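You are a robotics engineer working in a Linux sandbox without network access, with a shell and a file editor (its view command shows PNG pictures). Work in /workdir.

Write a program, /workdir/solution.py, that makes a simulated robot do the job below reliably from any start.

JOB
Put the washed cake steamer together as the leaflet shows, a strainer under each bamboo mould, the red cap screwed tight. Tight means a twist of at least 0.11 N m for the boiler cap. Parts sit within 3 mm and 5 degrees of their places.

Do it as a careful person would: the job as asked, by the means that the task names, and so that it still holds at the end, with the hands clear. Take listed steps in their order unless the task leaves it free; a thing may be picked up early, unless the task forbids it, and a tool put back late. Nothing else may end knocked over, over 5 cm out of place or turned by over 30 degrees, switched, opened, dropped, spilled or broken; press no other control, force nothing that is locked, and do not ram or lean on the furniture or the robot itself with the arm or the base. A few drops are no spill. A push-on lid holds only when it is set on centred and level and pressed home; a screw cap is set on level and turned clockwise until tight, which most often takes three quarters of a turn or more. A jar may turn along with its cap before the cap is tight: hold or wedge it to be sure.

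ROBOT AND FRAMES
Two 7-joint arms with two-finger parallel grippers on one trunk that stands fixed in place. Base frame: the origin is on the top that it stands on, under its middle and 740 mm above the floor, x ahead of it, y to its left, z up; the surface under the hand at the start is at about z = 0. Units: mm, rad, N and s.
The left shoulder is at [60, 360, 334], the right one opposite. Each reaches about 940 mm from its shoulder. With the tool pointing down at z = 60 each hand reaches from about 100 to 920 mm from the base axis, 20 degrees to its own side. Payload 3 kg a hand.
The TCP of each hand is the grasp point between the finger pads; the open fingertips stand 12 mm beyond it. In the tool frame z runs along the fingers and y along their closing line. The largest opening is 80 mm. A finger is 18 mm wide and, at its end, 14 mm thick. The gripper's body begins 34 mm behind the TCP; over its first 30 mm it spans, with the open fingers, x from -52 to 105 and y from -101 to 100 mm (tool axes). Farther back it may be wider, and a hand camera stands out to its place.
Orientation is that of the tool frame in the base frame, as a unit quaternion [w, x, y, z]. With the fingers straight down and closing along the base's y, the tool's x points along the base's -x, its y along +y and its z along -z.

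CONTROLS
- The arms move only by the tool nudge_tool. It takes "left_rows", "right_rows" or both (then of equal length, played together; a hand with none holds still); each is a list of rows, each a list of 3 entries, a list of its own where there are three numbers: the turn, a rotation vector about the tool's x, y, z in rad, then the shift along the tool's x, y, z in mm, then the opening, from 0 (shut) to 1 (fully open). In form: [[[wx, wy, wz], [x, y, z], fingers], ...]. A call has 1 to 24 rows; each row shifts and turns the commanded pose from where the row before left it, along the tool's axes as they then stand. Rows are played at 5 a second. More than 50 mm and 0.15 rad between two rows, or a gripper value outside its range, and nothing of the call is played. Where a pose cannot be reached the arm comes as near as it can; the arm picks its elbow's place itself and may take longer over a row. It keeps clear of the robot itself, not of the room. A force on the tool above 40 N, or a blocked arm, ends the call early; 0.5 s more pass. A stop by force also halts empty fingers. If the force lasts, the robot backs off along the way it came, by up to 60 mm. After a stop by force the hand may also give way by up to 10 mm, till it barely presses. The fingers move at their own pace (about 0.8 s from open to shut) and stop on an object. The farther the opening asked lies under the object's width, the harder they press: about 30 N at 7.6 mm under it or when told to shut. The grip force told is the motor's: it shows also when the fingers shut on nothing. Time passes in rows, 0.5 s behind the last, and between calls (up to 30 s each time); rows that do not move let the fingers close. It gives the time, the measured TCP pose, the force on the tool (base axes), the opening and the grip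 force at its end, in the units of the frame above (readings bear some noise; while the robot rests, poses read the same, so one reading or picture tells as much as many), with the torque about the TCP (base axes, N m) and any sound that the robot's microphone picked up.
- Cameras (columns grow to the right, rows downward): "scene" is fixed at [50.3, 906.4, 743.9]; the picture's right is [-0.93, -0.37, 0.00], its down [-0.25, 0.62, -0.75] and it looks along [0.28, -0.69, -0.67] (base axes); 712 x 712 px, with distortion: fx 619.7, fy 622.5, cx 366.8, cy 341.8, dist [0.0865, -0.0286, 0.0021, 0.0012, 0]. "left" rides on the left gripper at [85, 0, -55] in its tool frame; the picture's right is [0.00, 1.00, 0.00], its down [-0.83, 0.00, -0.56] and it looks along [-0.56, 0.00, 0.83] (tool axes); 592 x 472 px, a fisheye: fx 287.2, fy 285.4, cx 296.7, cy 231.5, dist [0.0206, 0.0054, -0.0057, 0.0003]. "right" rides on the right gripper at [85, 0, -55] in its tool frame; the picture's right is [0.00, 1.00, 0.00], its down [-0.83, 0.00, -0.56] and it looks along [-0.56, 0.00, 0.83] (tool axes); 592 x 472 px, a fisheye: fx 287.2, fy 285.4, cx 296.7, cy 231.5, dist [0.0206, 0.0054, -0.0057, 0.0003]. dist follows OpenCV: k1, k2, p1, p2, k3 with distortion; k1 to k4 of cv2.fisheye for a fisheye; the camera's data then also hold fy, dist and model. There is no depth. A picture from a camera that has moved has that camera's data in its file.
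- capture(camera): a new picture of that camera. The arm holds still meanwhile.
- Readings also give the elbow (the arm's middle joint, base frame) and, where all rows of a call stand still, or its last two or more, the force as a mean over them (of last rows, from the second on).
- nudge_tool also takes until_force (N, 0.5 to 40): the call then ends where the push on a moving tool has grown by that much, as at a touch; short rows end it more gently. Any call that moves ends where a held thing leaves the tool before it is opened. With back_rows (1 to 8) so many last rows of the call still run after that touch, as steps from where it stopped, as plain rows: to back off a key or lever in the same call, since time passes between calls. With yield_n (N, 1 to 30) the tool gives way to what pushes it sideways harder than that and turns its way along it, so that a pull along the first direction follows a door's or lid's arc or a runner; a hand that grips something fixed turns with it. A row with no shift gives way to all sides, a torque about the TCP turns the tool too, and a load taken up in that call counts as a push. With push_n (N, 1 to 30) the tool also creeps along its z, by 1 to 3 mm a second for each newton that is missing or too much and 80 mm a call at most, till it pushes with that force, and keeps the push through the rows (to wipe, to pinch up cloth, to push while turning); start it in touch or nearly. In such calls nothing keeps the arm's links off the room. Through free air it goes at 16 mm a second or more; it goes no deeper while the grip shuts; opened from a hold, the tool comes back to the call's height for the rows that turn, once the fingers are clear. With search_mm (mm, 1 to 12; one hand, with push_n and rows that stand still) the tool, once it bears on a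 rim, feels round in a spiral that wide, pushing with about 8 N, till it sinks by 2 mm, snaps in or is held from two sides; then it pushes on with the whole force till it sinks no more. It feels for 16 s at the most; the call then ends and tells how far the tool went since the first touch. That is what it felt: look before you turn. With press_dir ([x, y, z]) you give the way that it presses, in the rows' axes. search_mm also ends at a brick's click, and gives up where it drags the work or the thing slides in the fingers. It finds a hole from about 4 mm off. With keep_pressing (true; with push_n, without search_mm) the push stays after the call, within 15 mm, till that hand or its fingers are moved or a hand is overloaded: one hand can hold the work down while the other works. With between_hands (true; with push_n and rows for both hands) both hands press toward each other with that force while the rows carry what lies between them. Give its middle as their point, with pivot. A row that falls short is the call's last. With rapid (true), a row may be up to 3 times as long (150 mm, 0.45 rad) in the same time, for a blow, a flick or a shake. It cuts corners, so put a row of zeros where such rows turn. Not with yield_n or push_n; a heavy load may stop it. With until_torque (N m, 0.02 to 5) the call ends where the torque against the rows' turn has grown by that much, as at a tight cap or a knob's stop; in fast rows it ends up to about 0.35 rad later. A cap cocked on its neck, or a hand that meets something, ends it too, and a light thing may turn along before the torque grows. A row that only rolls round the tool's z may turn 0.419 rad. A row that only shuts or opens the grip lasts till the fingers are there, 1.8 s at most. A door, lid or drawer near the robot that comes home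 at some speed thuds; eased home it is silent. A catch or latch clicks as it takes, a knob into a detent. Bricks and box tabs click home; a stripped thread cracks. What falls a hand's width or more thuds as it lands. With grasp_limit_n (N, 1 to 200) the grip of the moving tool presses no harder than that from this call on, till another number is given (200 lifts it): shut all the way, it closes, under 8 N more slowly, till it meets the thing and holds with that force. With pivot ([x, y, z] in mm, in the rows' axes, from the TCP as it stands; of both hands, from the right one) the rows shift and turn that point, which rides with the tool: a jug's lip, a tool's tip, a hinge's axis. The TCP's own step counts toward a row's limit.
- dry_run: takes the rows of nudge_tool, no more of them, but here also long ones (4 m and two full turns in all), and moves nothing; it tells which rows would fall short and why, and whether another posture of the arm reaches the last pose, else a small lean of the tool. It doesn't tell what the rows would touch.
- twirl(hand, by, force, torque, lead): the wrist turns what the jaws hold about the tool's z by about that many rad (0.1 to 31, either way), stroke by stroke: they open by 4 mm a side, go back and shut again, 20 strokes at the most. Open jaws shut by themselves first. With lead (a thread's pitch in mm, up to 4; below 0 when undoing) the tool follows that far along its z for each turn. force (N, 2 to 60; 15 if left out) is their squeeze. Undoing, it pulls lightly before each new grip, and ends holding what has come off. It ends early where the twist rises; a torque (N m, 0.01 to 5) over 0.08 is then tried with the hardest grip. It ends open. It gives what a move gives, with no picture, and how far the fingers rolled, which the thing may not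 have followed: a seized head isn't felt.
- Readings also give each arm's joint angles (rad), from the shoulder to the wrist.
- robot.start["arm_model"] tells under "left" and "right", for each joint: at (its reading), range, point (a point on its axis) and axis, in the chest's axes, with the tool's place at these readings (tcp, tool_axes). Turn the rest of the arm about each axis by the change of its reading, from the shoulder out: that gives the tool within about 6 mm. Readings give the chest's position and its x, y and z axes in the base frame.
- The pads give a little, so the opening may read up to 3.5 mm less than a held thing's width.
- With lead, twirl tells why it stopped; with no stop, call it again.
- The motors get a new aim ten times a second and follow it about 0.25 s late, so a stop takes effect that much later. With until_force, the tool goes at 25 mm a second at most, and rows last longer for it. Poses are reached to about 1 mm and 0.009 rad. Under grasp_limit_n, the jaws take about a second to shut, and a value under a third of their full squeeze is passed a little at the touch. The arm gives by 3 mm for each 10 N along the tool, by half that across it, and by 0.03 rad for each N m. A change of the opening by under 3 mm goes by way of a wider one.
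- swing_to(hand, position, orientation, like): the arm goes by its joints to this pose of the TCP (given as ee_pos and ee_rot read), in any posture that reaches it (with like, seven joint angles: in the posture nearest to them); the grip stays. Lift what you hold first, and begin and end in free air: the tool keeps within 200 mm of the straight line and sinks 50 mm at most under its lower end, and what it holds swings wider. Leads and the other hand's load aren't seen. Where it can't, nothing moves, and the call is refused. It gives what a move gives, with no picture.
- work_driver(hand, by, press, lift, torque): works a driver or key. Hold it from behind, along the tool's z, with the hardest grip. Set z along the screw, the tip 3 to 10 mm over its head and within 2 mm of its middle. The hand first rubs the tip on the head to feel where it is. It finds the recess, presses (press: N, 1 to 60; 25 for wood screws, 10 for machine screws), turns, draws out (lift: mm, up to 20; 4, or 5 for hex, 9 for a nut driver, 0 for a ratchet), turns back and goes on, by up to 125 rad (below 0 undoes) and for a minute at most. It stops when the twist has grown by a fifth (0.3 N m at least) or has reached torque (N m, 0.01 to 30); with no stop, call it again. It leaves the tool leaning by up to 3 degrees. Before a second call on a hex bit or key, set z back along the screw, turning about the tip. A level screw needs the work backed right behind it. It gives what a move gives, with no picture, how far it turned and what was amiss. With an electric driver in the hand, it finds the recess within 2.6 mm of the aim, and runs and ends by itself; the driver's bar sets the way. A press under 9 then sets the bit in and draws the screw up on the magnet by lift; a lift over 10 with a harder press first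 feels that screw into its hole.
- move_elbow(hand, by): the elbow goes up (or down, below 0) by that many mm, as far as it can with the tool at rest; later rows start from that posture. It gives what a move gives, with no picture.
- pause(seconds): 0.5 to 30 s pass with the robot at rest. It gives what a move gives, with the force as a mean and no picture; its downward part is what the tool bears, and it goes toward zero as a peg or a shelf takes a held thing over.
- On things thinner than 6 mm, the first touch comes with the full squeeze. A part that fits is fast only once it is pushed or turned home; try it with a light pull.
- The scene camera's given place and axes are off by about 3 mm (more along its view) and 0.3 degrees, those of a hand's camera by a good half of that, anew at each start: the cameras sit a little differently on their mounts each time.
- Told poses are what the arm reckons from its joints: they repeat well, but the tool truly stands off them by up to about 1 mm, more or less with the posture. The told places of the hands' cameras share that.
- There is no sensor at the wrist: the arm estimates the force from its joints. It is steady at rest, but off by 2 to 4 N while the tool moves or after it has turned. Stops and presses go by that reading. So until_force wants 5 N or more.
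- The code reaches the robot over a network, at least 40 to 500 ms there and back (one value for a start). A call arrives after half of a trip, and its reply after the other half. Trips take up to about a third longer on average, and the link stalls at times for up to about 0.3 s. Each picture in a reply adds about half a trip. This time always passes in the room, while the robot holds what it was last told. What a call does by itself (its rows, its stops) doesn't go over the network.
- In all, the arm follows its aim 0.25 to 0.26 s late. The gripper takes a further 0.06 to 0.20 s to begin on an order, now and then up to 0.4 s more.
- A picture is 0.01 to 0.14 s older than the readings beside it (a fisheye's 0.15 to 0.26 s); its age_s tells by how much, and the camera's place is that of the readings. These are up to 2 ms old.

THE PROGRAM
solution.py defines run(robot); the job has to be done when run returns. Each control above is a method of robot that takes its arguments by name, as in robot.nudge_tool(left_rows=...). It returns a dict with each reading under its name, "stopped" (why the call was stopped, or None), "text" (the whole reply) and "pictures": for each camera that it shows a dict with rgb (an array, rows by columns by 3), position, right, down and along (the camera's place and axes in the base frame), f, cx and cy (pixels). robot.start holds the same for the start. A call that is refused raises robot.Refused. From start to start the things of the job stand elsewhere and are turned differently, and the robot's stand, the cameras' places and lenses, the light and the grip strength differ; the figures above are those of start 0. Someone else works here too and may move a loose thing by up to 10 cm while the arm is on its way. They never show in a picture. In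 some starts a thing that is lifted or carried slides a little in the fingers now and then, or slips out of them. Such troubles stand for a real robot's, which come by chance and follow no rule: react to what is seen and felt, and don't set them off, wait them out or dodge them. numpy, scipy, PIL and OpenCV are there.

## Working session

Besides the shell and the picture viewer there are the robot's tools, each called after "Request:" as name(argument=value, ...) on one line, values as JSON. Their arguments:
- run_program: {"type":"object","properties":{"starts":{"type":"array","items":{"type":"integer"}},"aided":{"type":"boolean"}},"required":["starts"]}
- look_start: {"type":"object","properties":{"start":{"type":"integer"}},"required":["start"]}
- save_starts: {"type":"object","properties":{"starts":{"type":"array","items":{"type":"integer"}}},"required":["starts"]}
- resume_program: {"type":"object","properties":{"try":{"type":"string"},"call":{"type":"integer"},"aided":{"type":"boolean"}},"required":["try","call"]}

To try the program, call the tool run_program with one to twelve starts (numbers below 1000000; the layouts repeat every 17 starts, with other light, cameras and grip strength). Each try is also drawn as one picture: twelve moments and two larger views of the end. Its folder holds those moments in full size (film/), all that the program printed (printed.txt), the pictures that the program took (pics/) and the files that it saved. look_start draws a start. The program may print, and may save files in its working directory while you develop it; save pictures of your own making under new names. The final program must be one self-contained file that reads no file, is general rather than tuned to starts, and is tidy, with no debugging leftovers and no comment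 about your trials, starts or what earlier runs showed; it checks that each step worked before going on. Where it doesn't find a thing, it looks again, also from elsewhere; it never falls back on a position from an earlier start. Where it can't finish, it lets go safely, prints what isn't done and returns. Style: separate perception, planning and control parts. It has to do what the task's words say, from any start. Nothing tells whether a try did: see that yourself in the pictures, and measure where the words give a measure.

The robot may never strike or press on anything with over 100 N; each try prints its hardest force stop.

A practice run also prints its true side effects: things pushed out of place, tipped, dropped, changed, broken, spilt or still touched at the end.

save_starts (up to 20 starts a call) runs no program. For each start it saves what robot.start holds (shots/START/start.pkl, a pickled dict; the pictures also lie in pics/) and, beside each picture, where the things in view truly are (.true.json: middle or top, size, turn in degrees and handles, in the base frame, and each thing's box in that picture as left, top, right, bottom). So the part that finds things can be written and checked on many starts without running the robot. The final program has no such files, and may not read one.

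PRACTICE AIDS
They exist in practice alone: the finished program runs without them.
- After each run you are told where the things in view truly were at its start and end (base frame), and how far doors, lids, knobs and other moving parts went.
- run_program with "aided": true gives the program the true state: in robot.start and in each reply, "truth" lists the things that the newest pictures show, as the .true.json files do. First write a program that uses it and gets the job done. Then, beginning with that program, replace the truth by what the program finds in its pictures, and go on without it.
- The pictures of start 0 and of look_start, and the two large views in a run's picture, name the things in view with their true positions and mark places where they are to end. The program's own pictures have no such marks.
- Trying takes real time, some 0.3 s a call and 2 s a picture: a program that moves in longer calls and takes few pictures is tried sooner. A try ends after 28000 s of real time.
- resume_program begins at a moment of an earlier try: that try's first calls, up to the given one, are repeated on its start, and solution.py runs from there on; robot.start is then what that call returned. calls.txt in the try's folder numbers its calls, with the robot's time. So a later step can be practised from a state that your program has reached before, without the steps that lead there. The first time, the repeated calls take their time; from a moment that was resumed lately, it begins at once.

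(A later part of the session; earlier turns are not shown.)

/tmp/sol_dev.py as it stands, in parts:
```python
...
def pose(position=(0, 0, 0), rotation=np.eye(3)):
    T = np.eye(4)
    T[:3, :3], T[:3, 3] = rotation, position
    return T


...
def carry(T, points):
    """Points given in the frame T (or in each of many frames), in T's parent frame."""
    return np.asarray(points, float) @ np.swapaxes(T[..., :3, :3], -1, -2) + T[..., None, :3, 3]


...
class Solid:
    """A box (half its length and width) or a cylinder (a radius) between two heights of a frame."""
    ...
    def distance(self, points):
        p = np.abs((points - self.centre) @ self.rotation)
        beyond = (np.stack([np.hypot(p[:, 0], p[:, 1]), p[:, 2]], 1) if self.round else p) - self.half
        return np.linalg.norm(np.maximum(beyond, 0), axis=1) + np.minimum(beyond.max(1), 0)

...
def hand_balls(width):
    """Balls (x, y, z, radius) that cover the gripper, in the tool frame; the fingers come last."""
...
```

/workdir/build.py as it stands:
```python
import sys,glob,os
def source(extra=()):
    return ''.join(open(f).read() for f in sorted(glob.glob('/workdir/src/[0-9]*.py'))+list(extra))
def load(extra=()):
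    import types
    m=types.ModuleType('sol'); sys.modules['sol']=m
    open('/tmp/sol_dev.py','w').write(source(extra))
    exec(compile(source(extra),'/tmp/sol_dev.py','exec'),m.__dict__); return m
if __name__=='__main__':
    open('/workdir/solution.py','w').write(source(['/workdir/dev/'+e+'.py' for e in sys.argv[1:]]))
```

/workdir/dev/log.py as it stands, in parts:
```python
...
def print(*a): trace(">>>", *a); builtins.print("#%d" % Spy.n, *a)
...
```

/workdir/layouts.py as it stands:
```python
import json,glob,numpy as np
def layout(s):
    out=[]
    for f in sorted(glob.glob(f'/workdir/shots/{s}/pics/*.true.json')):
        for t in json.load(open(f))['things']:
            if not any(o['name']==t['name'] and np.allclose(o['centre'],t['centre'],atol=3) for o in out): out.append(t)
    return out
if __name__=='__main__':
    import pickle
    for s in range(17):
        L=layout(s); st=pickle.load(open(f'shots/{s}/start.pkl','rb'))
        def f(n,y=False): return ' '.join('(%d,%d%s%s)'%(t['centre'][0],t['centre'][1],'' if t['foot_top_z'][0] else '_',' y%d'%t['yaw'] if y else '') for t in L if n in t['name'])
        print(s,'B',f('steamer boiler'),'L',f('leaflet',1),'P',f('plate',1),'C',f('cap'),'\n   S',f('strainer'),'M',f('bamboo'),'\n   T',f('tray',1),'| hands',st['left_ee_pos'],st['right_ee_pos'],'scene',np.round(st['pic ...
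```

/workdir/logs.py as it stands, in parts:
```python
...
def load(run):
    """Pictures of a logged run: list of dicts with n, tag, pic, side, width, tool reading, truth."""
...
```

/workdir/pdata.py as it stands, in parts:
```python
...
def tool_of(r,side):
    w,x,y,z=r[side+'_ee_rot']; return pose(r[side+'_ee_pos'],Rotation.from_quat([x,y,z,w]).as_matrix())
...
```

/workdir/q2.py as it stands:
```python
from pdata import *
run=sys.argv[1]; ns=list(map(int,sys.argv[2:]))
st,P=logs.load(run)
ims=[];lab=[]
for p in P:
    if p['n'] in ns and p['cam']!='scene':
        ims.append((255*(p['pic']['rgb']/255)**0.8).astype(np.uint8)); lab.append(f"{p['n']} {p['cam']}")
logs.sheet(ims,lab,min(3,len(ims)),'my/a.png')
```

```bash
cd /workdir && cat src/30_hand.py; grep -n -B14 -A8 ">>>" runs/022_start97/trace.txt | cut -c1-220 | head -90
```

```text
# ======================================================================================
# Control: one arm
# ======================================================================================

class Trouble(Exception):
    """A step did not work out; the job goes on from what is seen next."""


class Hand:
    """Moves one arm and keeps its latest readings."""

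    def __init__(self, robot, side):
        self.robot, self.side = robot, side
        self.arm = Arm(side, robot.start["arm_model"][side], np.array(robot.start["chest position"]))
        self.load, self.grasp = None, None      # what it holds, and the tool's pose in that thing's frame
        self.stance = None                      # how that thing is to stand when it is let go
        self.way_out = []                       # the poses that lead back to free air, the last one first
        self.read(robot.start)
        self.aim, self.opening = self.pose, FULL_OPENING

    def read(self, reply):
        w, x, y, z = reply[self.side + "_ee_rot"]
        self.pose = pose(reply[self.side + "_ee_pos"], Rotation.from_quat([x, y, z, w]).as_matrix())
        self.posture = self.arm.from_reading(reply[self.side + "_joint angles"])
        self.width = reply[self.side + "_width"]
        self.stopped = reply["stopped"]
        if self.load is not None:
            self.load.pose = self.pose @ invert(self.grasp)

    def stands_in(self, posture):
        """Whether the tool and the elbow are where they are in that posture."""
        here, there = self.arm.frames(np.array([self.posture, posture]))
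        distance, angle = separation(here[8], there[8])
        return distance < 5 and angle < 0.03 and separation(here[4], there[4])[0] < 35

    def has_lost_load(self):
        return self.load is not None and self.width < span(self.load.kind, self.grasp) - 8

    def check_hold(self):
        if self.has_lost_load():
            raise Trouble(f"the {self.load.kind.name} has left the fingers")

    def rows_through(self, poses):
        changes = (invert(a) @ b for a, b in zip([self.aim, *poses], poses))
        return [[Rotation.from_matrix(change[:3, :3]).as_rotvec().tolist(), change[:3, 3].tolist(),
                 min(self.opening / FULL_OPENING, 1.0)] for change in changes]

    def nudge(self, rows, **options):
        self.read(self.robot.nudge_tool(**{self.side + "_rows": rows}, **options))

    def reaches(self, corners):
        """Asks the robot whether the arm gets straight through these poses."""
        poses = [step for a, b in zip([self.aim, *corners], corners) for step in between(a, b, 4)]
        return "fall short" not in self.robot.dry_run(**{self.side + "_rows": self.rows_through(poses)})["text"]

    def move(self, target, step=15.0, until_force=None):
        """Straight to a pose. With until_force it tells whether it touched something on the way."""
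        distance, angle = separation(self.aim, target)
        start, way = self.aim[:3, 3], unit(target[:3, 3] - self.aim[:3, 3])
        poses = between(self.aim, target, int(max(distance / step, angle / 0.08)) + 1)
        for first in range(0, len(poses), 24):
            self.nudge(self.rows_through(poses[first:first + 24]), **({"until_force": until_force} if until_force else {}))
            self.aim = poses[first:first + 24][-1]
            touched = bool(until_force and self.stopped and "as was asked" in self.stopped)
            short = not touched and (self.stopped or separation(self.pose, self.aim)[0] > 5)
            if touched:
                self.aim = pose(start + way * ((self.pose[:3, 3] - start) @ way), self.aim[:3, :3])
            elif short:
                self.aim = self.pose
            self.check_hold()
            if short:
                raise Trouble(f"the {self.side} arm fell short: {self.stopped or 'out of reach'}")
            if touched:
                return True
        return False

    def enter(self, target, step=15.0, until_force=None):
        """Moves among the things, and notes the way back."""
        self.way_out.append(self.aim)
        return self.move(target, step, until_force)

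    def back_out(self, step=15.0, legs=9):
        for _ in range(min(legs, len(self.way_out))):
            self.move(self.way_out[-1], step)
            self.way_out.pop()

    def feel_in(self):
        """Feels for the seat under the held thing, and pushes it home."""
        self.nudge(self.rows_through([self.aim] * 3), push_n=10, search_mm=4, press_dir=(-self.pose[2, :3]).tolist())
        self.aim = self.pose
        self.check_hold()

    def swing(self, posture):
        target = self.arm.tool_pose(posture)
        x, y, z, w = Rotation.from_matrix(target[:3, :3]).as_quat()
        self.read(self.robot.swing_to(hand=self.side, position=target[:3, 3].tolist(), orientation=[w, x, y, z],
                                      like=self.arm.to_reading(posture).tolist()))
        self.aim = self.pose if self.stopped else target
        self.check_hold()
        if self.stopped:
            raise Trouble(f"the {self.side} arm was stopped: {self.stopped}")

    def set_fingers(self, opening):
        self.load = None
        if abs(opening - self.opening) > 3:
            self.opening = opening
            self.nudge(self.rows_through([self.aim]))
            if self.stopped:
                self.aim = self.pose

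    def grip(self, thing, grip):
        """Shuts the fingers on a thing, which turns it square to them."""
        self.set_fingers(0.0)
        if abs(self.width - span(thing.kind, grip.grasp) + 1) > 3:
            raise Trouble(f"the fingers shut to {self.width:.0f} mm, which is no {thing.kind.name}")
        at = invert(self.pose) @ thing.pose
        axis = unit(at[:3, 2] * ((0, 1, 0) if is_endwise(grip.grasp) else (1, 0, 1)))
        self.load, self.stance = thing, grip.stance
        self.grasp = invert(pose(rotation=turn(np.cross(at[:3, 2], axis))) @ at)

    def let_go(self):
        self.set_fingers(opening_for(self.load.kind, self.grasp))

    def twirl(self, angle, torque):
        """Screws what stands between the fingers. Gives how far they rolled and whether the twist stopped them."""
        reply = self.robot.twirl(hand=self.side, by=angle, force=25, torque=torque, lead=THREAD_PITCH * np.sign(angle))
        self.read(reply)
        self.aim, self.opening = self.pose, self.width
        return reply["fingers rolled"], "rose to the torque" in reply["text"]

    def shot(self, picture=None):
        picture = picture or self.robot.capture(camera=self.side)["pictures"][self.side]
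        return Shot(self.side, picture, self.pose, self.width, [] if self.load is None else solids_of(self.load))
75-      in_hand cap [ 335.6 -275.6  165.1] lean 0.9 moved [ 0.5 -0.4 -1.1] e0.80 c0.94 v0.99 s0.86 
76-      locate_seat neck_shape [ 335.4 -274.8    0. ] yaw -89.9 moved [0. 0. 0.] e0.91 c0.92 v1.00 s0.91
77-  #44 t144 fit_on/enter/move nudge r 12 rows {'until_force': 10} [343.0, -274.0, 147.1] w34.8 F[-0.3, 0.2, 0.4] head pan, tilt: [-0.178, 1.136]
78-  #45 t0 fit_on/over_seat/look captu r  
79-      in_hand cap [ 335.3 -275.1  123.7] lean 0.3 moved [ 0. -0. -0.] e0.80 c0.94 v0.99 s0.85 
80-      in_hand cap [ 335.5 -275.6  120.1] lean 1.9 moved [ 0.2 -0.4 -1.6] e0.81 c0.94 v1.00 s0.86 
81-      locate_seat neck_shape [ 335.4 -274.8    0. ] yaw -89.9 moved [0. 0. 0.] e0.91 c0.92 v1.00 s0.91
82-  #46 t145 do/fit_on/move nudge r 2 rows {'until_force': 10} [342.9, -273.8, 140.1] w34.8 F[-0.9, -0.1, -0.2] head pan, tilt: [-0.178, 1.136]
83-  #47 t146 do/fit_on/move nudge r 6 rows {'until_force': 6} [343.0, -273.7, 137.2] w34.8 F[0.2, -0.7, -0.3] head pan, tilt: [-0.178, 1.136] | stopped in row 4 (right hand): the force on the tool changed by as much as 
84-  #48 t147 do/fit_on/move nudge r 3 rows  [343.1, -273.9, 146.7] w34.8 F[0.7, -0.6, -0.9] head pan, tilt: [-0.178, 1.136]
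85-  #49 t0 fit_on/over_seat/look captu r  
86-      in_hand cap [ 335.5 -275.1  123.4] lean 0.2 moved [-0.1  0.   0. ] e0.81 c0.94 v0.99 s0.86 
87-      in_hand cap [ 335.8 -275.5  119.9] lean 1.8 moved [ 0.2 -0.4 -1.6] e0.83 c0.94 v1.00 s0.88 
88-      locate_seat neck_shape [ 335.4 -274.8    0. ] yaw -89.9 moved [0. 0. 0.] e0.00 c0.00 v0.00 s0.00
89:>>> Trouble: the seat for the cap is not where it was
90-  #50 t149 free_hands/back_out/move nudge r 4 rows  [342.8, -273.9, 191.7] w34.8 F[1.0, -0.3, -0.8] head pan, tilt: [-0.178, 1.136]
91-  #51 t151 free_hands/back_out/move nudge r 4 rows  [399.3, -266.0, 191.9] w34.8 F[0.8, -0.5, -0.6] head pan, tilt: [-0.178, 1.136]
92-  #52 t0 set_down/bring/look captu r  
93-      in_hand cap [ 391.5 -267.2  168.7] lean 0.2 moved [0.1 0.  0. ] e0.80 c0.94 v0.99 s0.85 
94-      in_hand cap [ 391.9 -267.2  166.9] lean 1.2 moved [ 0.5 -0.   0.3] e0.79 c0.94 v1.00 s0.85 
95-  #53 t153 bring/go/travel swing r dq0.043 [442.7, -294.8, 197.1] w34.8 F[0.6, -0.5, -0.4] head pan, tilt: [-0.178, 1.136]
96-  #54 t155 bring/go/travel swing r dq0.008 [423.5, 76.9, 164.0] w34.8 F[-0.6, 0.0, -2.5] head pan, tilt: [-0.178, 1.136]
97-  #55 t157 bring/go/travel swing r dq0.036 [268.0, 86.2, 126.9] w34.8 F[-0.7, 0.5, -3.4] head pan, tilt: [-0.178, 1.136]
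--
573-  #368 t759 shots_over/go/travel swing l dq0.020 [499.1, 86.7, 449.7] w57.9 F[-0.5, 3.6, 0.1] head pan, tilt: [-0.178, 1.136]
574-  #369 t761 shots_over/go/travel swing l dq0.027 [333.9, -214.0, 216.8] w57.9 F[1.7, -0.1, -2.3] head pan, tilt: [-0.178, 1.136]
575-  #370 t0 measure_boiler/views_over/shots_over captu l  
576-      locate_plate nozzle plate [ 333.9 -140.    85.9] lean 0.1 moved [ 0.5 -0.7 -0.2] e0.81 c0.81 v0.26 s0.69 
577-      locate mould [ 376.8 -199.8   99.3] lean 1.0 moved [-1.1 -1.7  0.3] e0.75 c0.43 v1.00 s0.62 
578-      SITS mould [ 0.3 -2.2  0. ] lean 1.0
579-      locate mould [ 292.1 -197.8   98.3] lean 0.2 moved [-1.7  0.8 -0.1] e0.71 c0.53 v1.00 s0.64 
580-      SITS mould [-0.4  0.7 -0.8] lean 0.2
581-      locate mould [376.5 -83.2  98.6] lean 1.2 moved [0.5 1.4 0.2] e0.80 c0.76 v1.00 s0.79 
582-      SITS mould [ 1.2 -1.6 -0.7] lean 1.2
583-      locate mould [291.  -84.   98.7] lean 0.8 moved [-1.   0.9 -0.9] e0.83 c0.71 v1.00 s0.78 
584-      SITS mould [-0.3 -1.6 -0.4] lean 0.8
585-  #371 t764 attempt/rest/travel swing l dq0.004 [498.8, 88.0, 451.3] w57.9 F[1.0, 4.2, -0.3] head pan, tilt: [-0.178, 1.136]
586-  #372 t766 attempt/rest/travel swing l dq0.003 [379.4, 360.9, 600.1] w57.9 F[2.8, 5.7, 0.0] head pan, tilt: [-0.178, 1.136]
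587:>>> The steamer is put together.
```

```bash
cd /workdir && sed -n 52,150p runs/022_start97/trace.txt | cut -c1-175 | sed 's/head pan.*\]//'
```

```text
      strangers strainer [ 341.7 -355.2    3.9] lean 0.1 moved [-0.2 -0.4 -0.1] e0.59 c0.59 v0.12 s0.43 
  #29 t0 work/do/take dry_r r  every row is in reach
  #30 t122 feel_way/enter/move nudge r 5 rows {'until_force': 10} [194.1, -455.7, 119.4] w50.1 F[1.0, -0.3, -1.0] 
  #31 t125 feel_way/enter/move nudge r 5 rows {'until_force': 10} [194.1, -455.8, 47.7] w50.1 F[0.6, -0.1, 0.3] 
  #32 t0 do/take/look captu r  
      locate cap [ 193.5 -449.6    6.5] lean 0.1 moved [-0.4  1.2  0.3] e0.81 c0.94 v1.00 s0.86 
  #33 t127 feel_way/enter/move nudge r 5 rows {'until_force': 10} [194.3, -454.8, 29.5] w50.1 F[-0.2, -0.2, 0.2] 
  #34 t129 take/grip/set_fingers nudge r 1 rows  [194.3, -454.8, 29.4] w34.8 F[-0.2, -0.1, 0.3] 
  #35 t131 take/back_out/move nudge r 9 rows  [194.3, -454.7, 119.4] w34.8 F[0.1, 0.7, -0.8] 
  #36 t133 take/back_out/move nudge r 8 rows  [251.3, -495.7, 139.0] w34.8 F[-0.9, 0.1, -0.8] 
  #37 t0 fit_on/bring/look captu r  
      in_hand cap [ 249.7 -488.1  115.7] lean 0.4 moved [-0.5  2.  -0.4] e0.76 c0.94 v0.99 s0.84 
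      in_hand cap [ 249.7 -487.9  115. ] lean 1.1 moved [-0.5  2.3  0.9] e0.78 c0.94 v0.99 s0.84 
  #38 t136 bring/go/travel swing r dq0.048 [317.2, -380.1, 155.0] w34.8 F[-1.0, 0.2, -0.9] 
  #39 t137 bring/go/travel swing r dq0.069 [399.3, -265.5, 272.1] w34.8 F[-1.0, 1.7, -2.8] 
  #40 t138 bring/go/travel swing r dq0.056 [399.1, -266.1, 191.8] w34.8 F[-0.8, 1.6, -1.1] 
  #41 t0 fit_on/over_seat/look captu r  
      in_hand cap [ 391.5 -267.3  168.6] lean 0.3 moved [-0.2  0.1  0. ] e0.79 c0.94 v0.99 s0.85 
      in_hand cap [ 392.1 -267.4  166.5] lean 0.3 moved [ 0.4  0.  -0.1] e0.79 c0.94 v0.99 s0.85 
      locate_seat neck_shape [ 335.4 -274.8    0. ] yaw -89.9 moved [ 0.1 -0.1  0. ] e0.91 c0.92 v1.00 s0.91
  #42 t140 fit_on/enter/move nudge r 4 rows  [342.6, -274.0, 191.4] w34.8 F[-0.2, 1.7, -1.7] 
  #43 t0 fit_on/over_seat/look captu r  
      in_hand cap [ 335.1 -275.2  168.3] lean 0.3 moved [-0.1  0.   0.1] e0.79 c0.94 v0.99 s0.85 
      in_hand cap [ 335.6 -275.6  165.1] lean 0.9 moved [ 0.5 -0.4 -1.1] e0.80 c0.94 v0.99 s0.86 
      locate_seat neck_shape [ 335.4 -274.8    0. ] yaw -89.9 moved [0. 0. 0.] e0.91 c0.92 v1.00 s0.91
  #44 t144 fit_on/enter/move nudge r 12 rows {'until_force': 10} [343.0, -274.0, 147.1] w34.8 F[-0.3, 0.2, 0.4] 
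  #45 t0 fit_on/over_seat/look captu r  
      in_hand cap [ 335.3 -275.1  123.7] lean 0.3 moved [ 0. -0. -0.] e0.80 c0.94 v0.99 s0.85 
      in_hand cap [ 335.5 -275.6  120.1] lean 1.9 moved [ 0.2 -0.4 -1.6] e0.81 c0.94 v1.00 s0.86 
      locate_seat neck_shape [ 335.4 -274.8    0. ] yaw -89.9 moved [0. 0. 0.] e0.91 c0.92 v1.00 s0.91
  #46 t145 do/fit_on/move nudge r 2 rows {'until_force': 10} [342.9, -273.8, 140.1] w34.8 F[-0.9, -0.1, -0.2] 
  #47 t146 do/fit_on/move nudge r 6 rows {'until_force': 6} [343.0, -273.7, 137.2] w34.8 F[0.2, -0.7, -0.3]  | stopped in row 4 (right hand): th
  #48 t147 do/fit_on/move nudge r 3 rows  [343.1, -273.9, 146.7] w34.8 F[0.7, -0.6, -0.9] 
  #49 t0 fit_on/over_seat/look captu r  
      in_hand cap [ 335.5 -275.1  123.4] lean 0.2 moved [-0.1  0.   0. ] e0.81 c0.94 v0.99 s0.86 
      in_hand cap [ 335.8 -275.5  119.9] lean 1.8 moved [ 0.2 -0.4 -1.6] e0.83 c0.94 v1.00 s0.88 
      locate_seat neck_shape [ 335.4 -274.8    0. ] yaw -89.9 moved [0. 0. 0.] e0.00 c0.00 v0.00 s0.00
>>> Trouble: the seat for the cap is not where it was
  #50 t149 free_hands/back_out/move nudge r 4 rows  [342.8, -273.9, 191.7] w34.8 F[1.0, -0.3, -0.8] 
  #51 t151 free_hands/back_out/move nudge r 4 rows  [399.3, -266.0, 191.9] w34.8 F[0.8, -0.5, -0.6] 
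  #52 t0 set_down/bring/look captu r  
      in_hand cap [ 391.5 -267.2  168.7] lean 0.2 moved [0.1 0.  0. ] e0.80 c0.94 v0.99 s0.85 
      in_hand cap [ 391.9 -267.2  166.9] lean 1.2 moved [ 0.5 -0.   0.3] e0.79 c0.94 v1.00 s0.85 
  #53 t153 bring/go/travel swing r dq0.043 [442.7, -294.8, 197.1] w34.8 F[0.6, -0.5, -0.4] 
  #54 t155 bring/go/travel swing r dq0.008 [423.5, 76.9, 164.0] w34.8 F[-0.6, 0.0, -2.5] 
  #55 t157 bring/go/travel swing r dq0.036 [268.0, 86.2, 126.9] w34.8 F[-0.7, 0.5, -3.4] 
  #56 t0 free_hands/set_down/look captu r  
      in_hand cap [274.9  84.9 102.9] lean 0.2 moved [-0.5  0.2 -0.9] e0.81 c0.94 v0.99 s0.86 
      in_hand cap [275.   85.  100.7] lean 0.2 moved [-0.4  0.3 -1.1] e0.84 c0.94 v1.00 s0.88 
  #57 t159 set_down/enter/move nudge r 5 rows  [322.6, 72.0, 87.6] w34.8 F[-1.3, 0.8, -3.0] 
  #58 t164 set_down/enter/move nudge r 22 rows {'until_force': 6} [323.0, 72.3, 29.0] w34.8 F[-0.6, 0.0, 0.8]  | stopped in row 22 (right hand):
  #59 t165 release/let_go/set_fingers nudge r 1 rows  [322.1, 72.2, 29.1] w49.9 F[-0.3, -0.4, 0.1] 
  #60 t167 set_down/release/move nudge r 4 rows  [322.6, 72.0, 88.4] w49.9 F[0.7, -1.2, 0.9] 
  #61 t0 set_down/release/look captu r  
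  #62 t169 release/back_out/move nudge r 5 rows  [266.0, 87.2, 127.5] w49.9 F[0.4, -0.3, 0.0] 
  #63 t0 set_down/release/look captu r  
      locate cap [329.8  70.8   4.7] lean 0.6 moved [-0.1  0.2  0.7] e0.93 c0.95 v1.00 s0.94 
  #64 t171 shots_over/go/travel swing r dq0.046 [335.7, -135.8, 216.5] w49.9 F[0.8, 0.9, 0.0] 
  #65 t0 measure_boiler/views_over/shots_over captu r  
  #66 t173 go/rest/travel swing r dq0.005 [379.6, -360.5, 599.9] w49.9 F[2.0, -1.6, 1.2] 
  #67 t175 shots_over/go/travel swing l dq0.038 [498.6, 86.1, 450.7] w80.0 F[-2.9, -2.3, -0.2] 
  #68 t177 shots_over/go/travel swing l dq0.021 [335.1, -213.9, 216.7] w80.0 F[-1.4, -3.9, 0.2] 
  #69 t0 measure_boiler/views_over/shots_over captu l  
      locate_boiler boiler_shape [ 335.2 -176.5    0.1] yaw -89.4 moved [ 0.  -1.7  0.1] e0.93 c0.93 v1.00 s0.93
      locate_boiler boiler_shape [ 335.4 -175.9    0.1] yaw -89.6 moved [ 0.2  0.6 -0. ] e0.92 c0.92 v0.79 s0.92
      locate_boiler boiler_shape [ 335.1 -177.1    0.1] yaw -89.5 moved [-0.1 -0.6  0. ] e0.93 c0.93 v1.00 s0.93
  #70 t179 do/take/set_fingers nudge l 1 rows  [335.3, -213.7, 216.7] w50.1 F[-1.0, -3.7, -0.1] 
  #71 t183 take/go/travel swing l dq0.073 [329.8, 70.9, 125.5] w50.1 F[-0.2, -5.6, -1.8] 
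  #72 t0 do/take/look captu l  
      locate cap [329.5  70.1   4.5] lean 0.6 moved [-0.4 -0.7 -0.2] e0.81 c0.94 v1.00 s0.86 
  #73 t0 work/do/take dry_r l  every row is in reach
  #74 t193 feel_way/enter/move nudge l 5 rows {'until_force': 10} [328.8, 70.7, 65.7] w50.1 F[-0.9, 0.4, 0.8] 
  #75 t194 feel_way/enter/move nudge l 2 rows {'until_force': 10} [329.0, 70.0, 46.8] w50.1 F[-2.7, -1.5, 0.3] 
  #76 t0 do/take/look captu l  
      locate cap [330.   70.4   4.2] lean 0.6 moved [ 0.5  0.3 -0.3] e0.69 c0.95 v1.00 s0.79 
  #77 t196 feel_way/enter/move nudge l 7 rows {'until_force': 10} [329.7, 70.0, 20.0] w50.1 F[0.8, 0.8, -1.2] 
  #78 t198 take/grip/set_fingers nudge l 1 rows  [329.6, 70.1, 19.9] w35.4 F[0.8, 1.0, -1.2] 
  #79 t199 take/back_out/move nudge l 5 rows  [329.2, 70.9, 65.4] w35.4 F[-0.1, 1.1, -2.7] 
  #80 t201 take/back_out/move nudge l 7 rows  [329.7, 70.9, 125.4] w35.4 F[0.5, 1.7, -2.1] 
  #81 t0 fit_on/bring/look captu l  
      in_hand cap [330.   71.  109.4] lean 0.4 moved [-0.4 -0.2 -0.2] e0.69 c0.96 v0.88 s0.80 
      in_hand cap [330.1  70.8 109.1] lean 0.4 moved [-0.3 -0.5  1.5] e0.70 c0.96 v0.87 s0.80 
  #82 t205 bring/go/travel swing l dq0.048 [568.8, -75.3, 307.2] w35.4 F[0.9, -1.0, -2.8] 
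  #83 t207 bring/go/travel swing l dq0.034 [370.3, -307.7, 163.3] w35.4 F[-0.7, 0.8, -1.5] 
  #84 t208 bring/go/travel swing l dq0.039 [305.4, -272.1, 185.0] w35.4 F[0.0, 0.4, -1.6] 
  #85 t0 fit_on/over_seat/look captu l  
      in_hand cap [ 306.  -272.1  168.8] lean 0.1 moved [ 0.   0.1 -0.1] e0.65 c0.96 v0.86 s0.77 
      in_hand cap [ 305.5 -272.1  168.4] lean 0.8 moved [-0.5  0.1  1.5] e0.64 c0.96 v0.89 s0.77 
      locate_seat neck_shape [ 336.2 -275.5    0.4] yaw -89.5 moved [0.2 1.  0.4] e0.91 c0.92 v1.00 s0.92
  #86 t210 fit_on/enter/move nudge l 3 rows  [336.0, -275.7, 184.8] w35.4 F[-1.4, -0.8, -1.7] 
  #87 t0 fit_on/over_seat/look captu l  
      in_hand cap [ 336.8 -275.7  168.6] lean 0.2 moved [0. 0. 0.] e0.64 c0.96 v0.86 s0.77 
      in_hand cap [ 337.7 -275.7  169.5] lean 5.5 moved [ 0.9 -0.1  2.9] e0.67 c0.96 v0.86 s0.79 
      locate_seat neck_shape [ 336.3 -275.7    1.1] yaw -89.5 moved [ 0.1 -0.2  0.7] e0.91 c0.96 v1.00 s0.93
  #88 t213 fit_on/enter/move nudge l 12 rows {'until_force': 10} [336.7, -275.6, 140.3] w35.4 F[1.2, 0.2, -0.2] 
  #89 t0 fit_on/over_seat/look captu l  
      in_hand cap [ 337.7 -275.5  124.2] lean 0.2 moved [ 0.1 -0.1  0.1] e0.63 c0.96 v0.86 s0.76 
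      in_hand cap [ 337.7 -275.5  124.1] lean 0.1 moved [ 0.1 -0.   2. ] e0.63 c0.96 v0.86 s0.76 
      locate_seat neck_shape [ 336.4 -275.7    1.2] yaw -89.5 moved [ 0.1 -0.   0.1] e0.91 c0.96 v1.00 s0.93
```

```bash
cd /workdir && grep -n -B10 -A4 ">>> Tr" runs/022_start99/trace.txt | cut -c1-330 | sed 's/head pan, tilt: \[[^]]*\]//' | head -70; cat runs/022_start101/printed.txt
```

```text
35-  #17 t56 do/take/set_fingers nudge l 1 rows  [379.3, 360.2, 600.4] w50.0 F[-0.3, 0.6, -1.1] 
36-  #18 t58 go/rest/travel swing r dq0.018 [379.9, -359.8, 600.8] w80.0 F[3.7, 1.7, 0.1] 
37-  #19 t61 take/go/travel swing l dq0.018 [621.9, 5.4, 400.0] w50.0 F[2.1, 2.6, -0.6] 
38-  #20 t64 take/go/travel swing l dq0.071 [421.9, -406.0, 124.3] w50.0 F[1.1, 1.3, -0.5] 
39-  #21 t0 do/take/look captu l  
40-      locate cap [ 422.1 -406.2    3.6] lean 0.1 moved [-0.1 -0.4  0.1] e0.88 c0.79 v1.00 s0.84 
41-      strangers strainer [ 505.  -436.2    4.2] lean 0.2 moved [ 0.9 -2.   0.2] e0.45 c0.49 v0.76 s0.47 
42-  #22 t0 work/do/take dry_r l  every row is in reach
43-  #23 t78 feel_way/enter/move nudge l 4 rows {'until_force': 10} [421.6, -406.2, 64.9] w50.0 F[0.5, -0.4, 0.9] 
44-  #24 t80 feel_way/enter/move nudge l 2 rows {'until_force': 10} [422.6, -406.9, 51.8] w50.0 F[0.1, -0.5, 6.6] 
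45:>>> Trouble: the left arm fell short: out of reach
46-  #25 t81 recover/free_hands/set_fingers nudge l 1 rows  [422.3, -407.0, 51.6] w62.0 F[-0.7, -0.2, -1.6] 
47-  #26 t82 free_hands/back_out/move nudge l 1 rows  [421.9, -405.2, 58.8] w62.0 F[-1.4, -0.1, -1.2] 
48:>>> Trouble: the left arm fell short: out of reach
49-  #27 t84 recover/free_hands/set_fingers nudge l 1 rows  [421.9, -405.1, 58.7] w74.0 F[-1.6, -0.2, -1.2] 
50-  #28 t84 free_hands/back_out/move nudge l 1 rows  [422.3, -406.4, 63.6] w74.0 F[-0.2, -0.8, -1.6] 
51-  #29 t86 free_hands/back_out/move nudge l 4 rows  [422.6, -405.9, 124.1] w74.0 F[-0.8, 0.3, -0.3] 
52-  #30 t88 do/take/set_fingers nudge l 1 rows  [422.5, -405.9, 124.0] w50.0 F[-1.5, 0.5, -0.1] 
--
370-  #234 t0 do/take/look captu r  
371-      locate mould [ 466.8 -330.1    3.7] lean 0.3 moved [ 0.   0.6 -0.4] e0.80 c0.23 v1.00 s0.57 
372-  #235 t0 work/do/take dry_r r  every row is in reach
373-  #236 t571 feel_way/enter/move nudge r 5 rows {'until_force': 10} [467.5, -329.6, 103.2] w58.6 F[-0.8, -0.4, 0.3] 
374-  #237 t573 feel_way/enter/move nudge r 1 rows {'until_force': 10} [467.4, -329.6, 102.3] w58.6 F[0.3, -0.3, -0.9] 
375-  #238 t0 do/take/look captu r  
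376-      locate mould [ 466.9 -330.2    3.7] lean 0.5 moved [ 0.1 -0.1  0. ] e0.77 c0.42 v1.00 s0.63 
377-  #239 t576 feel_way/enter/move nudge r 12 rows {'until_force': 10} [467.0, -330.1, 58.0] w58.6 F[-0.6, 2.2, 1.5] 
378-  #240 t578 take/grip/set_fingers nudge r 1 rows  [467.1, -330.0, 58.2] w43.8 F[-1.0, 1.8, 1.2] 
379-  #241 t580 take/back_out/move nudge r 5 rows  [466.0, -330.3, 103.2] w0.0 F[0.5, 1.3, -0.8] stopped in row 5 (right hand): the held thing left the tool; the commanded pose is now the measured one
380:>>> Trouble: the mould has left the fingers
381-  #242 t582 recover/free_hands/set_fingers nudge r 1 rows  [466.0, -330.3, 103.2] w50.0 F[0.5, 1.2, -0.9] 
382-  #243 t582 free_hands/back_out/move nudge r 1 rows  [467.0, -329.9, 104.4] w50.0 F[0.0, 0.8, -1.3] 
383-  #244 t584 free_hands/back_out/move nudge r 5 rows  [466.2, -330.9, 164.5] w50.0 F[0.9, 0.9, -2.1] 
384-  #245 t587 shots_over/go/travel swing r dq0.023 [500.1, -311.4, 180.5] w50.0 F[1.7, 1.2, 2.7] 
#164 Trouble: the strainer is no longer where it was
#374 The steamer is put together.
cpu 205 s
```

```bash
cd /workdir && sed -n 52,75p runs/022_start99/trace.txt | cut -c1-200 | sed 's/head pan, tilt: \[[^]]*\]//'; python3 - <<'E'
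import pickle,numpy as np
np.set_printoptions(precision=3,suppress=True,linewidth=200)
L=pickle.load(open('runs/022_start99/log.pkl','rb'))
for n,name,kw,r,tag in L:
    if 20<=n<=38 and 'left_joint angles' in r: print(n,name,r['time'],r['left_ee_pos'],np.array(r['left_joint angles']),r['left_elbow'], np.sum([x[1] for x in kw['left_rows']],0) if 'left_rows' in kw else '')
print([j['range'] for j in L[0][3]['arm_model']['left']['joints']] if 'joints' in L[0][3]['arm_model']['left'] else L[0][3]['arm_model']['left'])
print(L[24][3]['text'])
E
grep -c "" runs/022_start101/trace.txt; awk '{print $3}' runs/022_start101/trace.txt | grep / | sort | uniq -c | sort -rn | head -20
```

```text
  #30 t88 do/take/set_fingers nudge l 1 rows  [422.5, -405.9, 124.0] w50.0 F[-1.5, 0.5, -0.1] 
  #31 t0 do/take/look captu l  
      locate cap [ 422.2 -406.2    3.7] lean 0.1 moved [ 0.1 -0.   0.1] e0.87 c0.74 v1.00 s0.81 
      strangers mould [ 466.8 -330.8    4. ] lean 0.2 moved [-3.3  1.4  0. ] e0.70 c0.30 v0.58 s0.54 
      locate mould [ 498.1 -405.2    3. ] lean 0.5 moved [0.5 1.6 0.1] e-0.08 c0.00 v1.00 s-0.05 
  #32 t101 do/take/set_fingers nudge r 1 rows  [380.0, -359.7, 600.6] w50.0 F[3.9, 1.8, 0.5] 
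  #33 t104 go/rest/travel swing l dq0.034 [624.5, 8.7, 400.8] w50.0 F[-1.1, 0.8, -2.2] 
  #34 t107 go/rest/travel swing l dq0.024 [379.4, 360.2, 600.1] w50.0 F[-1.6, -0.3, -1.4] 
  #35 t110 take/go/travel swing r dq0.106 [422.1, -406.4, 124.4] w50.0 F[3.2, 1.2, 2.8] 
  #36 t0 do/take/look captu r  
      locate cap [ 421.3 -406.1    4.3] lean 0.1 moved [-0.9  0.   0.6] e0.81 c0.96 v1.00 s0.87 
  #37 t0 work/do/take dry_r r  every row is in reach
  #38 t123 feel_way/enter/move nudge r 4 rows {'until_force': 10} [421.0, -406.4, 65.6] w50.0 F[-1.4, 0.4, -1.4] 
  #39 t124 feel_way/enter/move nudge r 2 rows {'until_force': 10} [421.3, -406.3, 46.1] w50.0 F[0.9, 0.8, 1.0] 
  #40 t0 do/take/look captu r  
      locate cap [ 421.3 -405.4    5.1] lean 0.1 moved [-0.   0.7  0.7] e0.79 c0.96 v1.00 s0.86 
  #41 t127 feel_way/enter/move nudge r 7 rows {'until_force': 10} [420.7, -405.4, 20.9] w50.0 F[-0.7, -0.3, -0.1] 
  #42 t128 take/grip/set_fingers nudge r 1 rows  [420.8, -405.4, 20.9] w35.6 F[-1.2, -0.4, -0.5] 
  #43 t129 take/back_out/move nudge r 5 rows  [421.3, -406.4, 64.9] w35.6 F[-1.2, 0.8, -1.6] 
  #44 t131 take/back_out/move nudge r 6 rows  [421.4, -406.8, 124.6] w35.6 F[-1.3, 0.0, -1.7] 
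  #45 t0 fit_on/bring/look captu r  
      in_hand cap [ 421.4 -406.7  108. ] lean 0.6 moved [-0.3 -0.5 -0.6] e0.69 c0.96 v0.91 s0.80 
      in_hand cap [ 421.4 -406.8  107.9] lean 0.8 moved [-0.3 -0.5  1.3] e0.69 c0.96 v0.91 s0.80 
  #46 t134 bring/go/travel swing r dq0.070 [364.9, -78.3, 184.8] w35.6 F[-0.9, -3.4, -3.0] 
20 swing_to 64.2 [421.9, -406.0, 124.3] [ 1.133  1.056  0.     1.089 -0.063  0.579 -3.018] [194.2, 74.0, 417.9] 
23 nudge_tool 78.3 [421.6, -406.2, 64.9] [ 1.127  1.183  0.009  1.016 -0.08   0.525 -3.004] [198.1, 66.9, 376.8] [-24.124   0.312  54.834]
24 nudge_tool 79.8 [422.6, -406.9, 51.8] [ 1.133  1.222  0.     0.977 -0.094  0.525 -2.993] [198.0, 66.0, 364.0] [-7.733  0.001 17.315]
25 nudge_tool 81.4 [422.3, -407.0, 51.6] [ 1.134  1.222 -0.002  0.976 -0.096  0.529 -2.991] [198.1, 64.8, 364.0] [0. 0. 0.]
26 nudge_tool 82.4 [421.9, -405.2, 58.8] [ 1.114  1.192  0.026  1.016 -0.08   0.513 -3.002] [200.8, 67.9, 374.0] [  4.382  -0.121 -12.027]
27 nudge_tool 83.5 [421.9, -405.1, 58.7] [ 1.114  1.192  0.026  1.016 -0.08   0.513 -3.002] [200.8, 67.9, 374.0] [0. 0. 0.]
28 nudge_tool 84.4 [422.3, -406.4, 63.6] [ 1.124  1.189  0.012  1.005 -0.091  0.534 -2.991] [199.1, 67.0, 375.1] [ 3.199  0.427 -4.881]
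29 nudge_tool 85.8 [422.6, -405.9, 124.1] [ 1.114  1.061  0.028  1.08  -0.105  0.588 -2.988] [197.0, 74.9, 416.1] [ 24.124  -0.312 -54.834]
30 nudge_tool 88.4 [422.5, -405.9, 124.0] [ 1.114  1.061  0.028  1.08  -0.105  0.588 -2.988] [197.0, 74.9, 416.1] [0. 0. 0.]
32 nudge_tool 101.4 [422.5, -405.9, 123.9] [ 1.114  1.061  0.028  1.08  -0.105  0.588 -2.988] [197.0, 74.9, 416.1] 
33 swing_to 104.3 [624.5, 8.7, 400.8] [ 0.593  0.379 -0.028  1.368 -0.042  1.438 -1.494] [221.0, 254.1, 596.9] 
34 swing_to 107.2 [379.4, 360.2, 600.1] [ 0.045 -0.305 -0.035  1.656 -0.007  2.286  0.01 ] [44.1, 364.0, 659.8] 
35 swing_to 110.5 [379.7, 359.9, 600.0] [ 0.047 -0.304 -0.035  1.656 -0.007  2.286  0.01 ] [44.1, 364.0, 659.8] 
38 nudge_tool 122.7 [379.7, 359.9, 600.0] [ 0.047 -0.304 -0.035  1.656 -0.007  2.286  0.01 ] [44.1, 364.0, 659.8] 
{'at': [0.47124, 0.04416, 0.08744, 2.04553, -0.00454, 1.05261, 0.56077], 'range': [[-2.86234, 2.86234], [-1.72788, 1.72788], [-2.86234, 2.86234], [0.10472, 3.03687], [-2.86234, 2.86234], [-0.57596, 3.12414], [-3.64774, 2.07694]], 'point': [[60.0, 360.0, 0.0], [60.0, 360.0, 0.0], [72.5, 353.7, 315.7], [142.3, 310.0, 312.1], [459.6, 111.2, 193.3], [459.6, 111.2, 193.3], [534.1, 64.4, 86.3]], 'axis': [[0.0, 0.0, -1.0], [0.4539, 0.891, 0.0], [-0.0394, 0.0201, -0.999], [0.5299, 0.848, -0.0039], [-0.7354, 0.4618, 0.4958], [0.5318, 0.8469, 0.0001], [0.0004, -0.0004, 1.0]], 'slides': [False, False, False, False, False, False, False], 'tcp': [534.0, 64.5, -13.7], 'tool_axes': [[-1.0, 0.0, 0.0004], [0.0, 1.0, 0.0004], [-0.0004, 0.0004, -1.0]]}
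time: 79.8
left_ee_pos: [422.6, -406.9, 51.8]
left_ee_rot: [0.098, 0.845, -0.493, 0.184]
left_wrist_force: [0.1, -0.5, 6.6]
left_ft_torque: [0.48, -0.43, 0.1]
left_width: 50.0
left_gripper_force: 0.1
left_joint angles: [1.133, 1.222, 0.0, 0.977, -0.094, 0.525, -2.993]
left_elbow: [198.0, 66.0, 364.0]
right_ee_pos: [380.0, -359.6, 600.7]
right_ee_rot: [-0.247, 0.002, 0.969, 0.0]
right_wrist_force: [4.2, 1.3, 0.0]
right_ft_torque: [-0.26, 0.31, 0.15]
right_width: 80.0
right_gripper_force: 0.1
right_joint angles: [0.003, -0.302, -0.002, 1.653, 0.0, 2.29, 0.005]
right_elbow: [45.0, -359.8, 659.8]
left joints allow a turn about the tool's z of: [0.698, -5.411]
chest position: [-0.2, 0.1, 334.2]
chest axes: [[1.0, 0.0, 0.0001], [0.0, 1.0, -0.0001], [-0.0001, 0.0001, 1.0]]
584
     36 feel_way/enter/move
     35 fit_on/over_seat/look
     35 do/fit_on/move
     22 take/go/travel
     22 take/back_out/move
     22 do/take/look
     20 fit_on/release/look
     20 fit_on/enter/move
     19 bring/go/travel
     15 shots_over/go/travel
     15 go/rest/travel
     11 work/do/take
     11 take/grip/set_fingers
     11 release/let_go/set_fingers
     11 release/back_out/move
     10 fit_on/release/move
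     10 fit_on/bring/look
      7 do/take/set_fingers
      5 work/survey/shots_over
      5 attempt/work/screw
```

```bash
cd /workdir && export OMP_NUM_THREADS=1 OPENBLAS_NUM_THREADS=1 && cat > q12.py <<'E'
from pdata import *
L=pickle.load(open('runs/022_start99/log.pkl','rb'))
m=Solid(pose([466.8,-330.8,4]),22.5,0,75)
for n,name,kw,r,tag in L:
    if 20<=n<=29 and 'left_ee_pos' in r:
        T=tool_of(r,'left'); b=hand_balls(r['left_width']); d=m.distance(carry(T,b[:,:3]))-b[:,3]
        print(n,r['left_ee_pos'],r['left_ee_rot'],r['left_wrist_force'],r['left_ft_torque'],d.min().round(1),b[d.argmin()], r['text'].split('\n')[-1][:100])
E
python3 q12.py; python3 q2.py 022_start99 21 31
```

```text
20 [421.9, -406.0, 124.3] [0.104, 0.846, -0.492, 0.18] [1.1, 1.3, -0.5] [0.88, 0.07, 0.24] 48.8 [ -2.5 -32.    5.    7. ] chest axes: [[1.0, -0.0001, 0.0], [0.0001, 1.0, 0.0], [0.0, 0.0, 1.0]]
23 [421.6, -406.2, 64.9] [0.104, 0.846, -0.491, 0.18] [0.5, -0.4, 0.9] [-0.17, -0.1, -0.06] 11.9 [-10.5 -63.  -44.   10. ] chest axes: [[1.0, 0.0, 0.0], [0.0, 1.0, 0.0], [0.0, 0.0, 1.0]]
24 [422.6, -406.9, 51.8] [0.098, 0.845, -0.493, 0.184] [0.1, -0.5, 6.6] [0.48, -0.43, 0.1] -0.3 [-10.5 -63.  -44.   10. ] chest axes: [[1.0, 0.0, 0.0001], [0.0, 1.0, -0.0001], [-0.0001, 0.0001, 1.0]]
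25 [422.3, -407.0, 51.6] [0.096, 0.845, -0.493, 0.184] [-0.7, -0.2, -1.6] [-0.04, -0.19, 0.01] -0.2 [-10.5 -63.  -44.   10. ] chest axes: [[1.0, 0.0, 0.0], [0.0, 1.0, 0.0], [0.0, 0.0, 1.0]]
26 [421.9, -405.2, 58.8] [0.112, 0.849, -0.486, 0.177] [-1.4, -0.1, -1.2] [-0.09, -0.2, -0.21] 4.0 [-10.5 -91.  -44.   10. ] chest axes: [[1.0, 0.0, 0.0], [0.0, 1.0, 0.0], [0.0, 0.0, 1.0]]
27 [421.9, -405.1, 58.7] [0.112, 0.849, -0.486, 0.177] [-1.6, -0.2, -1.2] [-0.09, -0.21, -0.19] 3.9 [-10.5 -91.  -44.   10. ] chest axes: [[1.0, 0.0, 0.0], [0.0, 1.0, 0.0], [0.0, 0.0, 1.0]]
28 [422.3, -406.4, 63.6] [0.101, 0.848, -0.488, 0.179] [-0.2, -0.8, -1.6] [-0.01, -0.09, -0.2] 8.5 [  0.  -54.  -23.   10.5] chest axes: [[1.0, 0.0, 0.0], [0.0, 1.0, 0.0], [0.0, 0.0, 1.0]]
29 [422.6, -405.9, 124.1] [0.102, 0.848, -0.488, 0.179] [-0.8, 0.3, -0.3] [0.04, -0.25, -0.06] 43.0 [ -2.5 -44.    5.    7. ] chest axes: [[1.0, 0.0, 0.0], [0.0, 1.0, 0.0], [0.0, 0.0, 1.0]]
```

View /workdir/my/a.png

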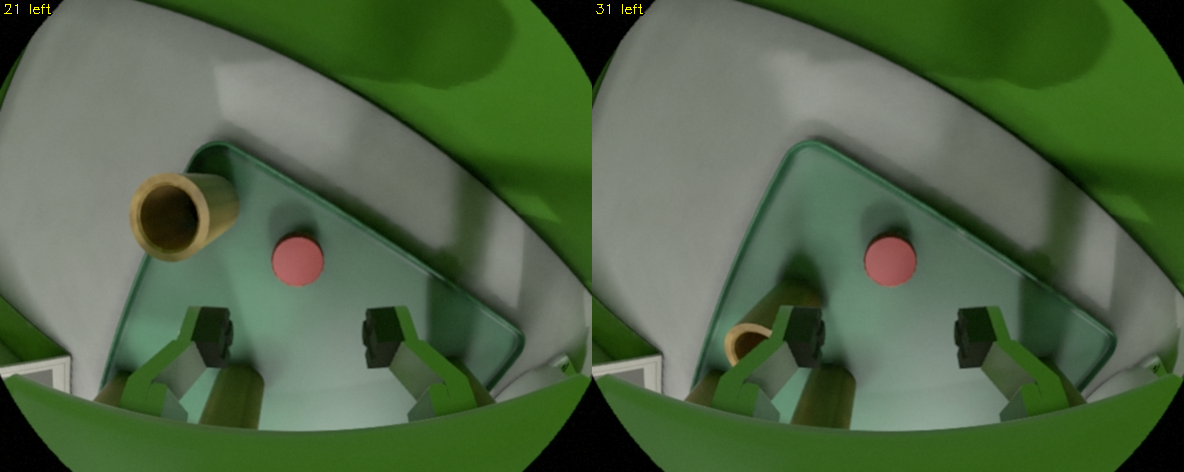

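```bash
cd /workdir && cat runs/*/trace.txt | grep -o "| [a-z].*" | sed 's/[-0-9.]\+/N/g; s/left\|right/S/g' | cut -c1-330 | sort | uniq -c | sort -rn | head -30; grep -rh "short" runs/00*/printed.txt runs/01[01]*/printed.txt | cut -c1-400 | sed 's/[-0-9.]\+/N/g' | sort | uniq -c | sort -rn | head
```

```text
    110 | stopped in row N (S hand): the force on the tool changed by as much as was asked; the commanded pose now lies on the row's line, as far along as the tool got
    100 | stops so far: N
     98 | hardest press of base, trunk or arm so far: N N | stops so far: N
     78 | strokes: N
     58 | fingers rolled: N | strokes: N | stopped: the jaws are shut, and hold nothing
     58 | fingers rolled: N | strokes: N
     53 | strokes: N | stopped: the twist at the wrist rose to the torque asked for
     18 | fingers rolled: N | strokes: N | stopped: the twist at the wrist rose to the torque asked for
      6 | head pan, tilt: [N, N]
      3 | stopped in row N (S hand): it sank and bears again, or is held from two sides; the commanded pose is now the measured one
      3 | heard: thud
      1 | head pan, tilt: [N, N] | hardest press of base, trunk or arm so far: N N | stops so far: N | stopped (S hand): the arm was blocked; the commanded pose is now the measured one
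      1 | head pan, tilt: [N, N] | hardest press of base, trunk or arm so far: N N | stops so far: N | stopped (S hand): the arm was blocked (forearm on something outside); the commanded pose is now the measured one
      1 | hardest press of base, trunk or arm so far: N N | stops so far: N | stopped (S hand): the arm was blocked (forearm on something outside); the commanded pose is now the measured one
      1 | fingers rolled: N | strokes: N | stopped: the grip shut on nothing
     37 N right [N N N] ['right hand out of reach, approached as far as the arm can: row N (row N: the arm would meet the other arm; short by N mm and N rad)']
     13 N left [N N N] ["left hand out of reach, approached as far as the arm can: row N (row N: the arm would meet the robot's body; short by N mm and N rad)"]
     13 N left [ N N  N] ['left hand out of reach, approached as far as the arm can: row N (row N: the arm would meet the other arm; short by N mm and N rad)']
      9   #N tN run/take nudge r N rows {'until_force': N} [N, N, N] wN F[N, N, N] right hand out of reach, approached as far as the arm can: row N (row N: the arm would meet the robot's body; short by N mm and N rad)
      8 N right [N N N ] ['right hand out of reach, approached as far as the arm can: row N (row N: the arm would meet the other arm; short by N mm and N rad)']
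      6 N right [N N  N] ['right hand out of reach, approached as far as the arm can: row N (row N: the arm would meet the other arm; short by N mm and N rad)']
      3 right [ N N] bN zN yawN pN Ns right hand would fall short: row N, N, N, N, N, N, N, N, N, N, N (row N: the arm would meet the robot's body; short by N mm and N rad; no clear posture reaches the last pose from here)
      3 left [ N N] bN zN yawN pN Ns left hand would fall short: row N, N, N, N, N, N, N, N, N, N (row N: the arm would meet the robot's body; short by N mm and N rad; no clear posture reaches the last pose from here)
      2 right [ N N] bN zN yawN pN Ns right hand would fall short: row N, N, N, N, N, N, N, N, N, N, N, N (row N: the arm would meet the robot's body; short by N mm and N rad; no clear posture reaches the last pose from here)
      2 right [ N N] bN zN yawN pN Ns right hand would fall short: row N, N, N, N, N, N, N, N, N, N (row N: the arm would meet the robot's body; short by N mm and N rad; no clear posture reaches the last pose from here)
```

```bash
cd /workdir && grep -h -A3 "out of reach, appr" runs/*/trace.txt | cut -c1-420 | head -24; grep -n "short\|stopped" fake.py | head -30
```

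```text
29:    def reply(s,stopped=None,**more):
30:        r=dict(stopped=stopped,text=stopped or '',**more); s.calls+=1
```

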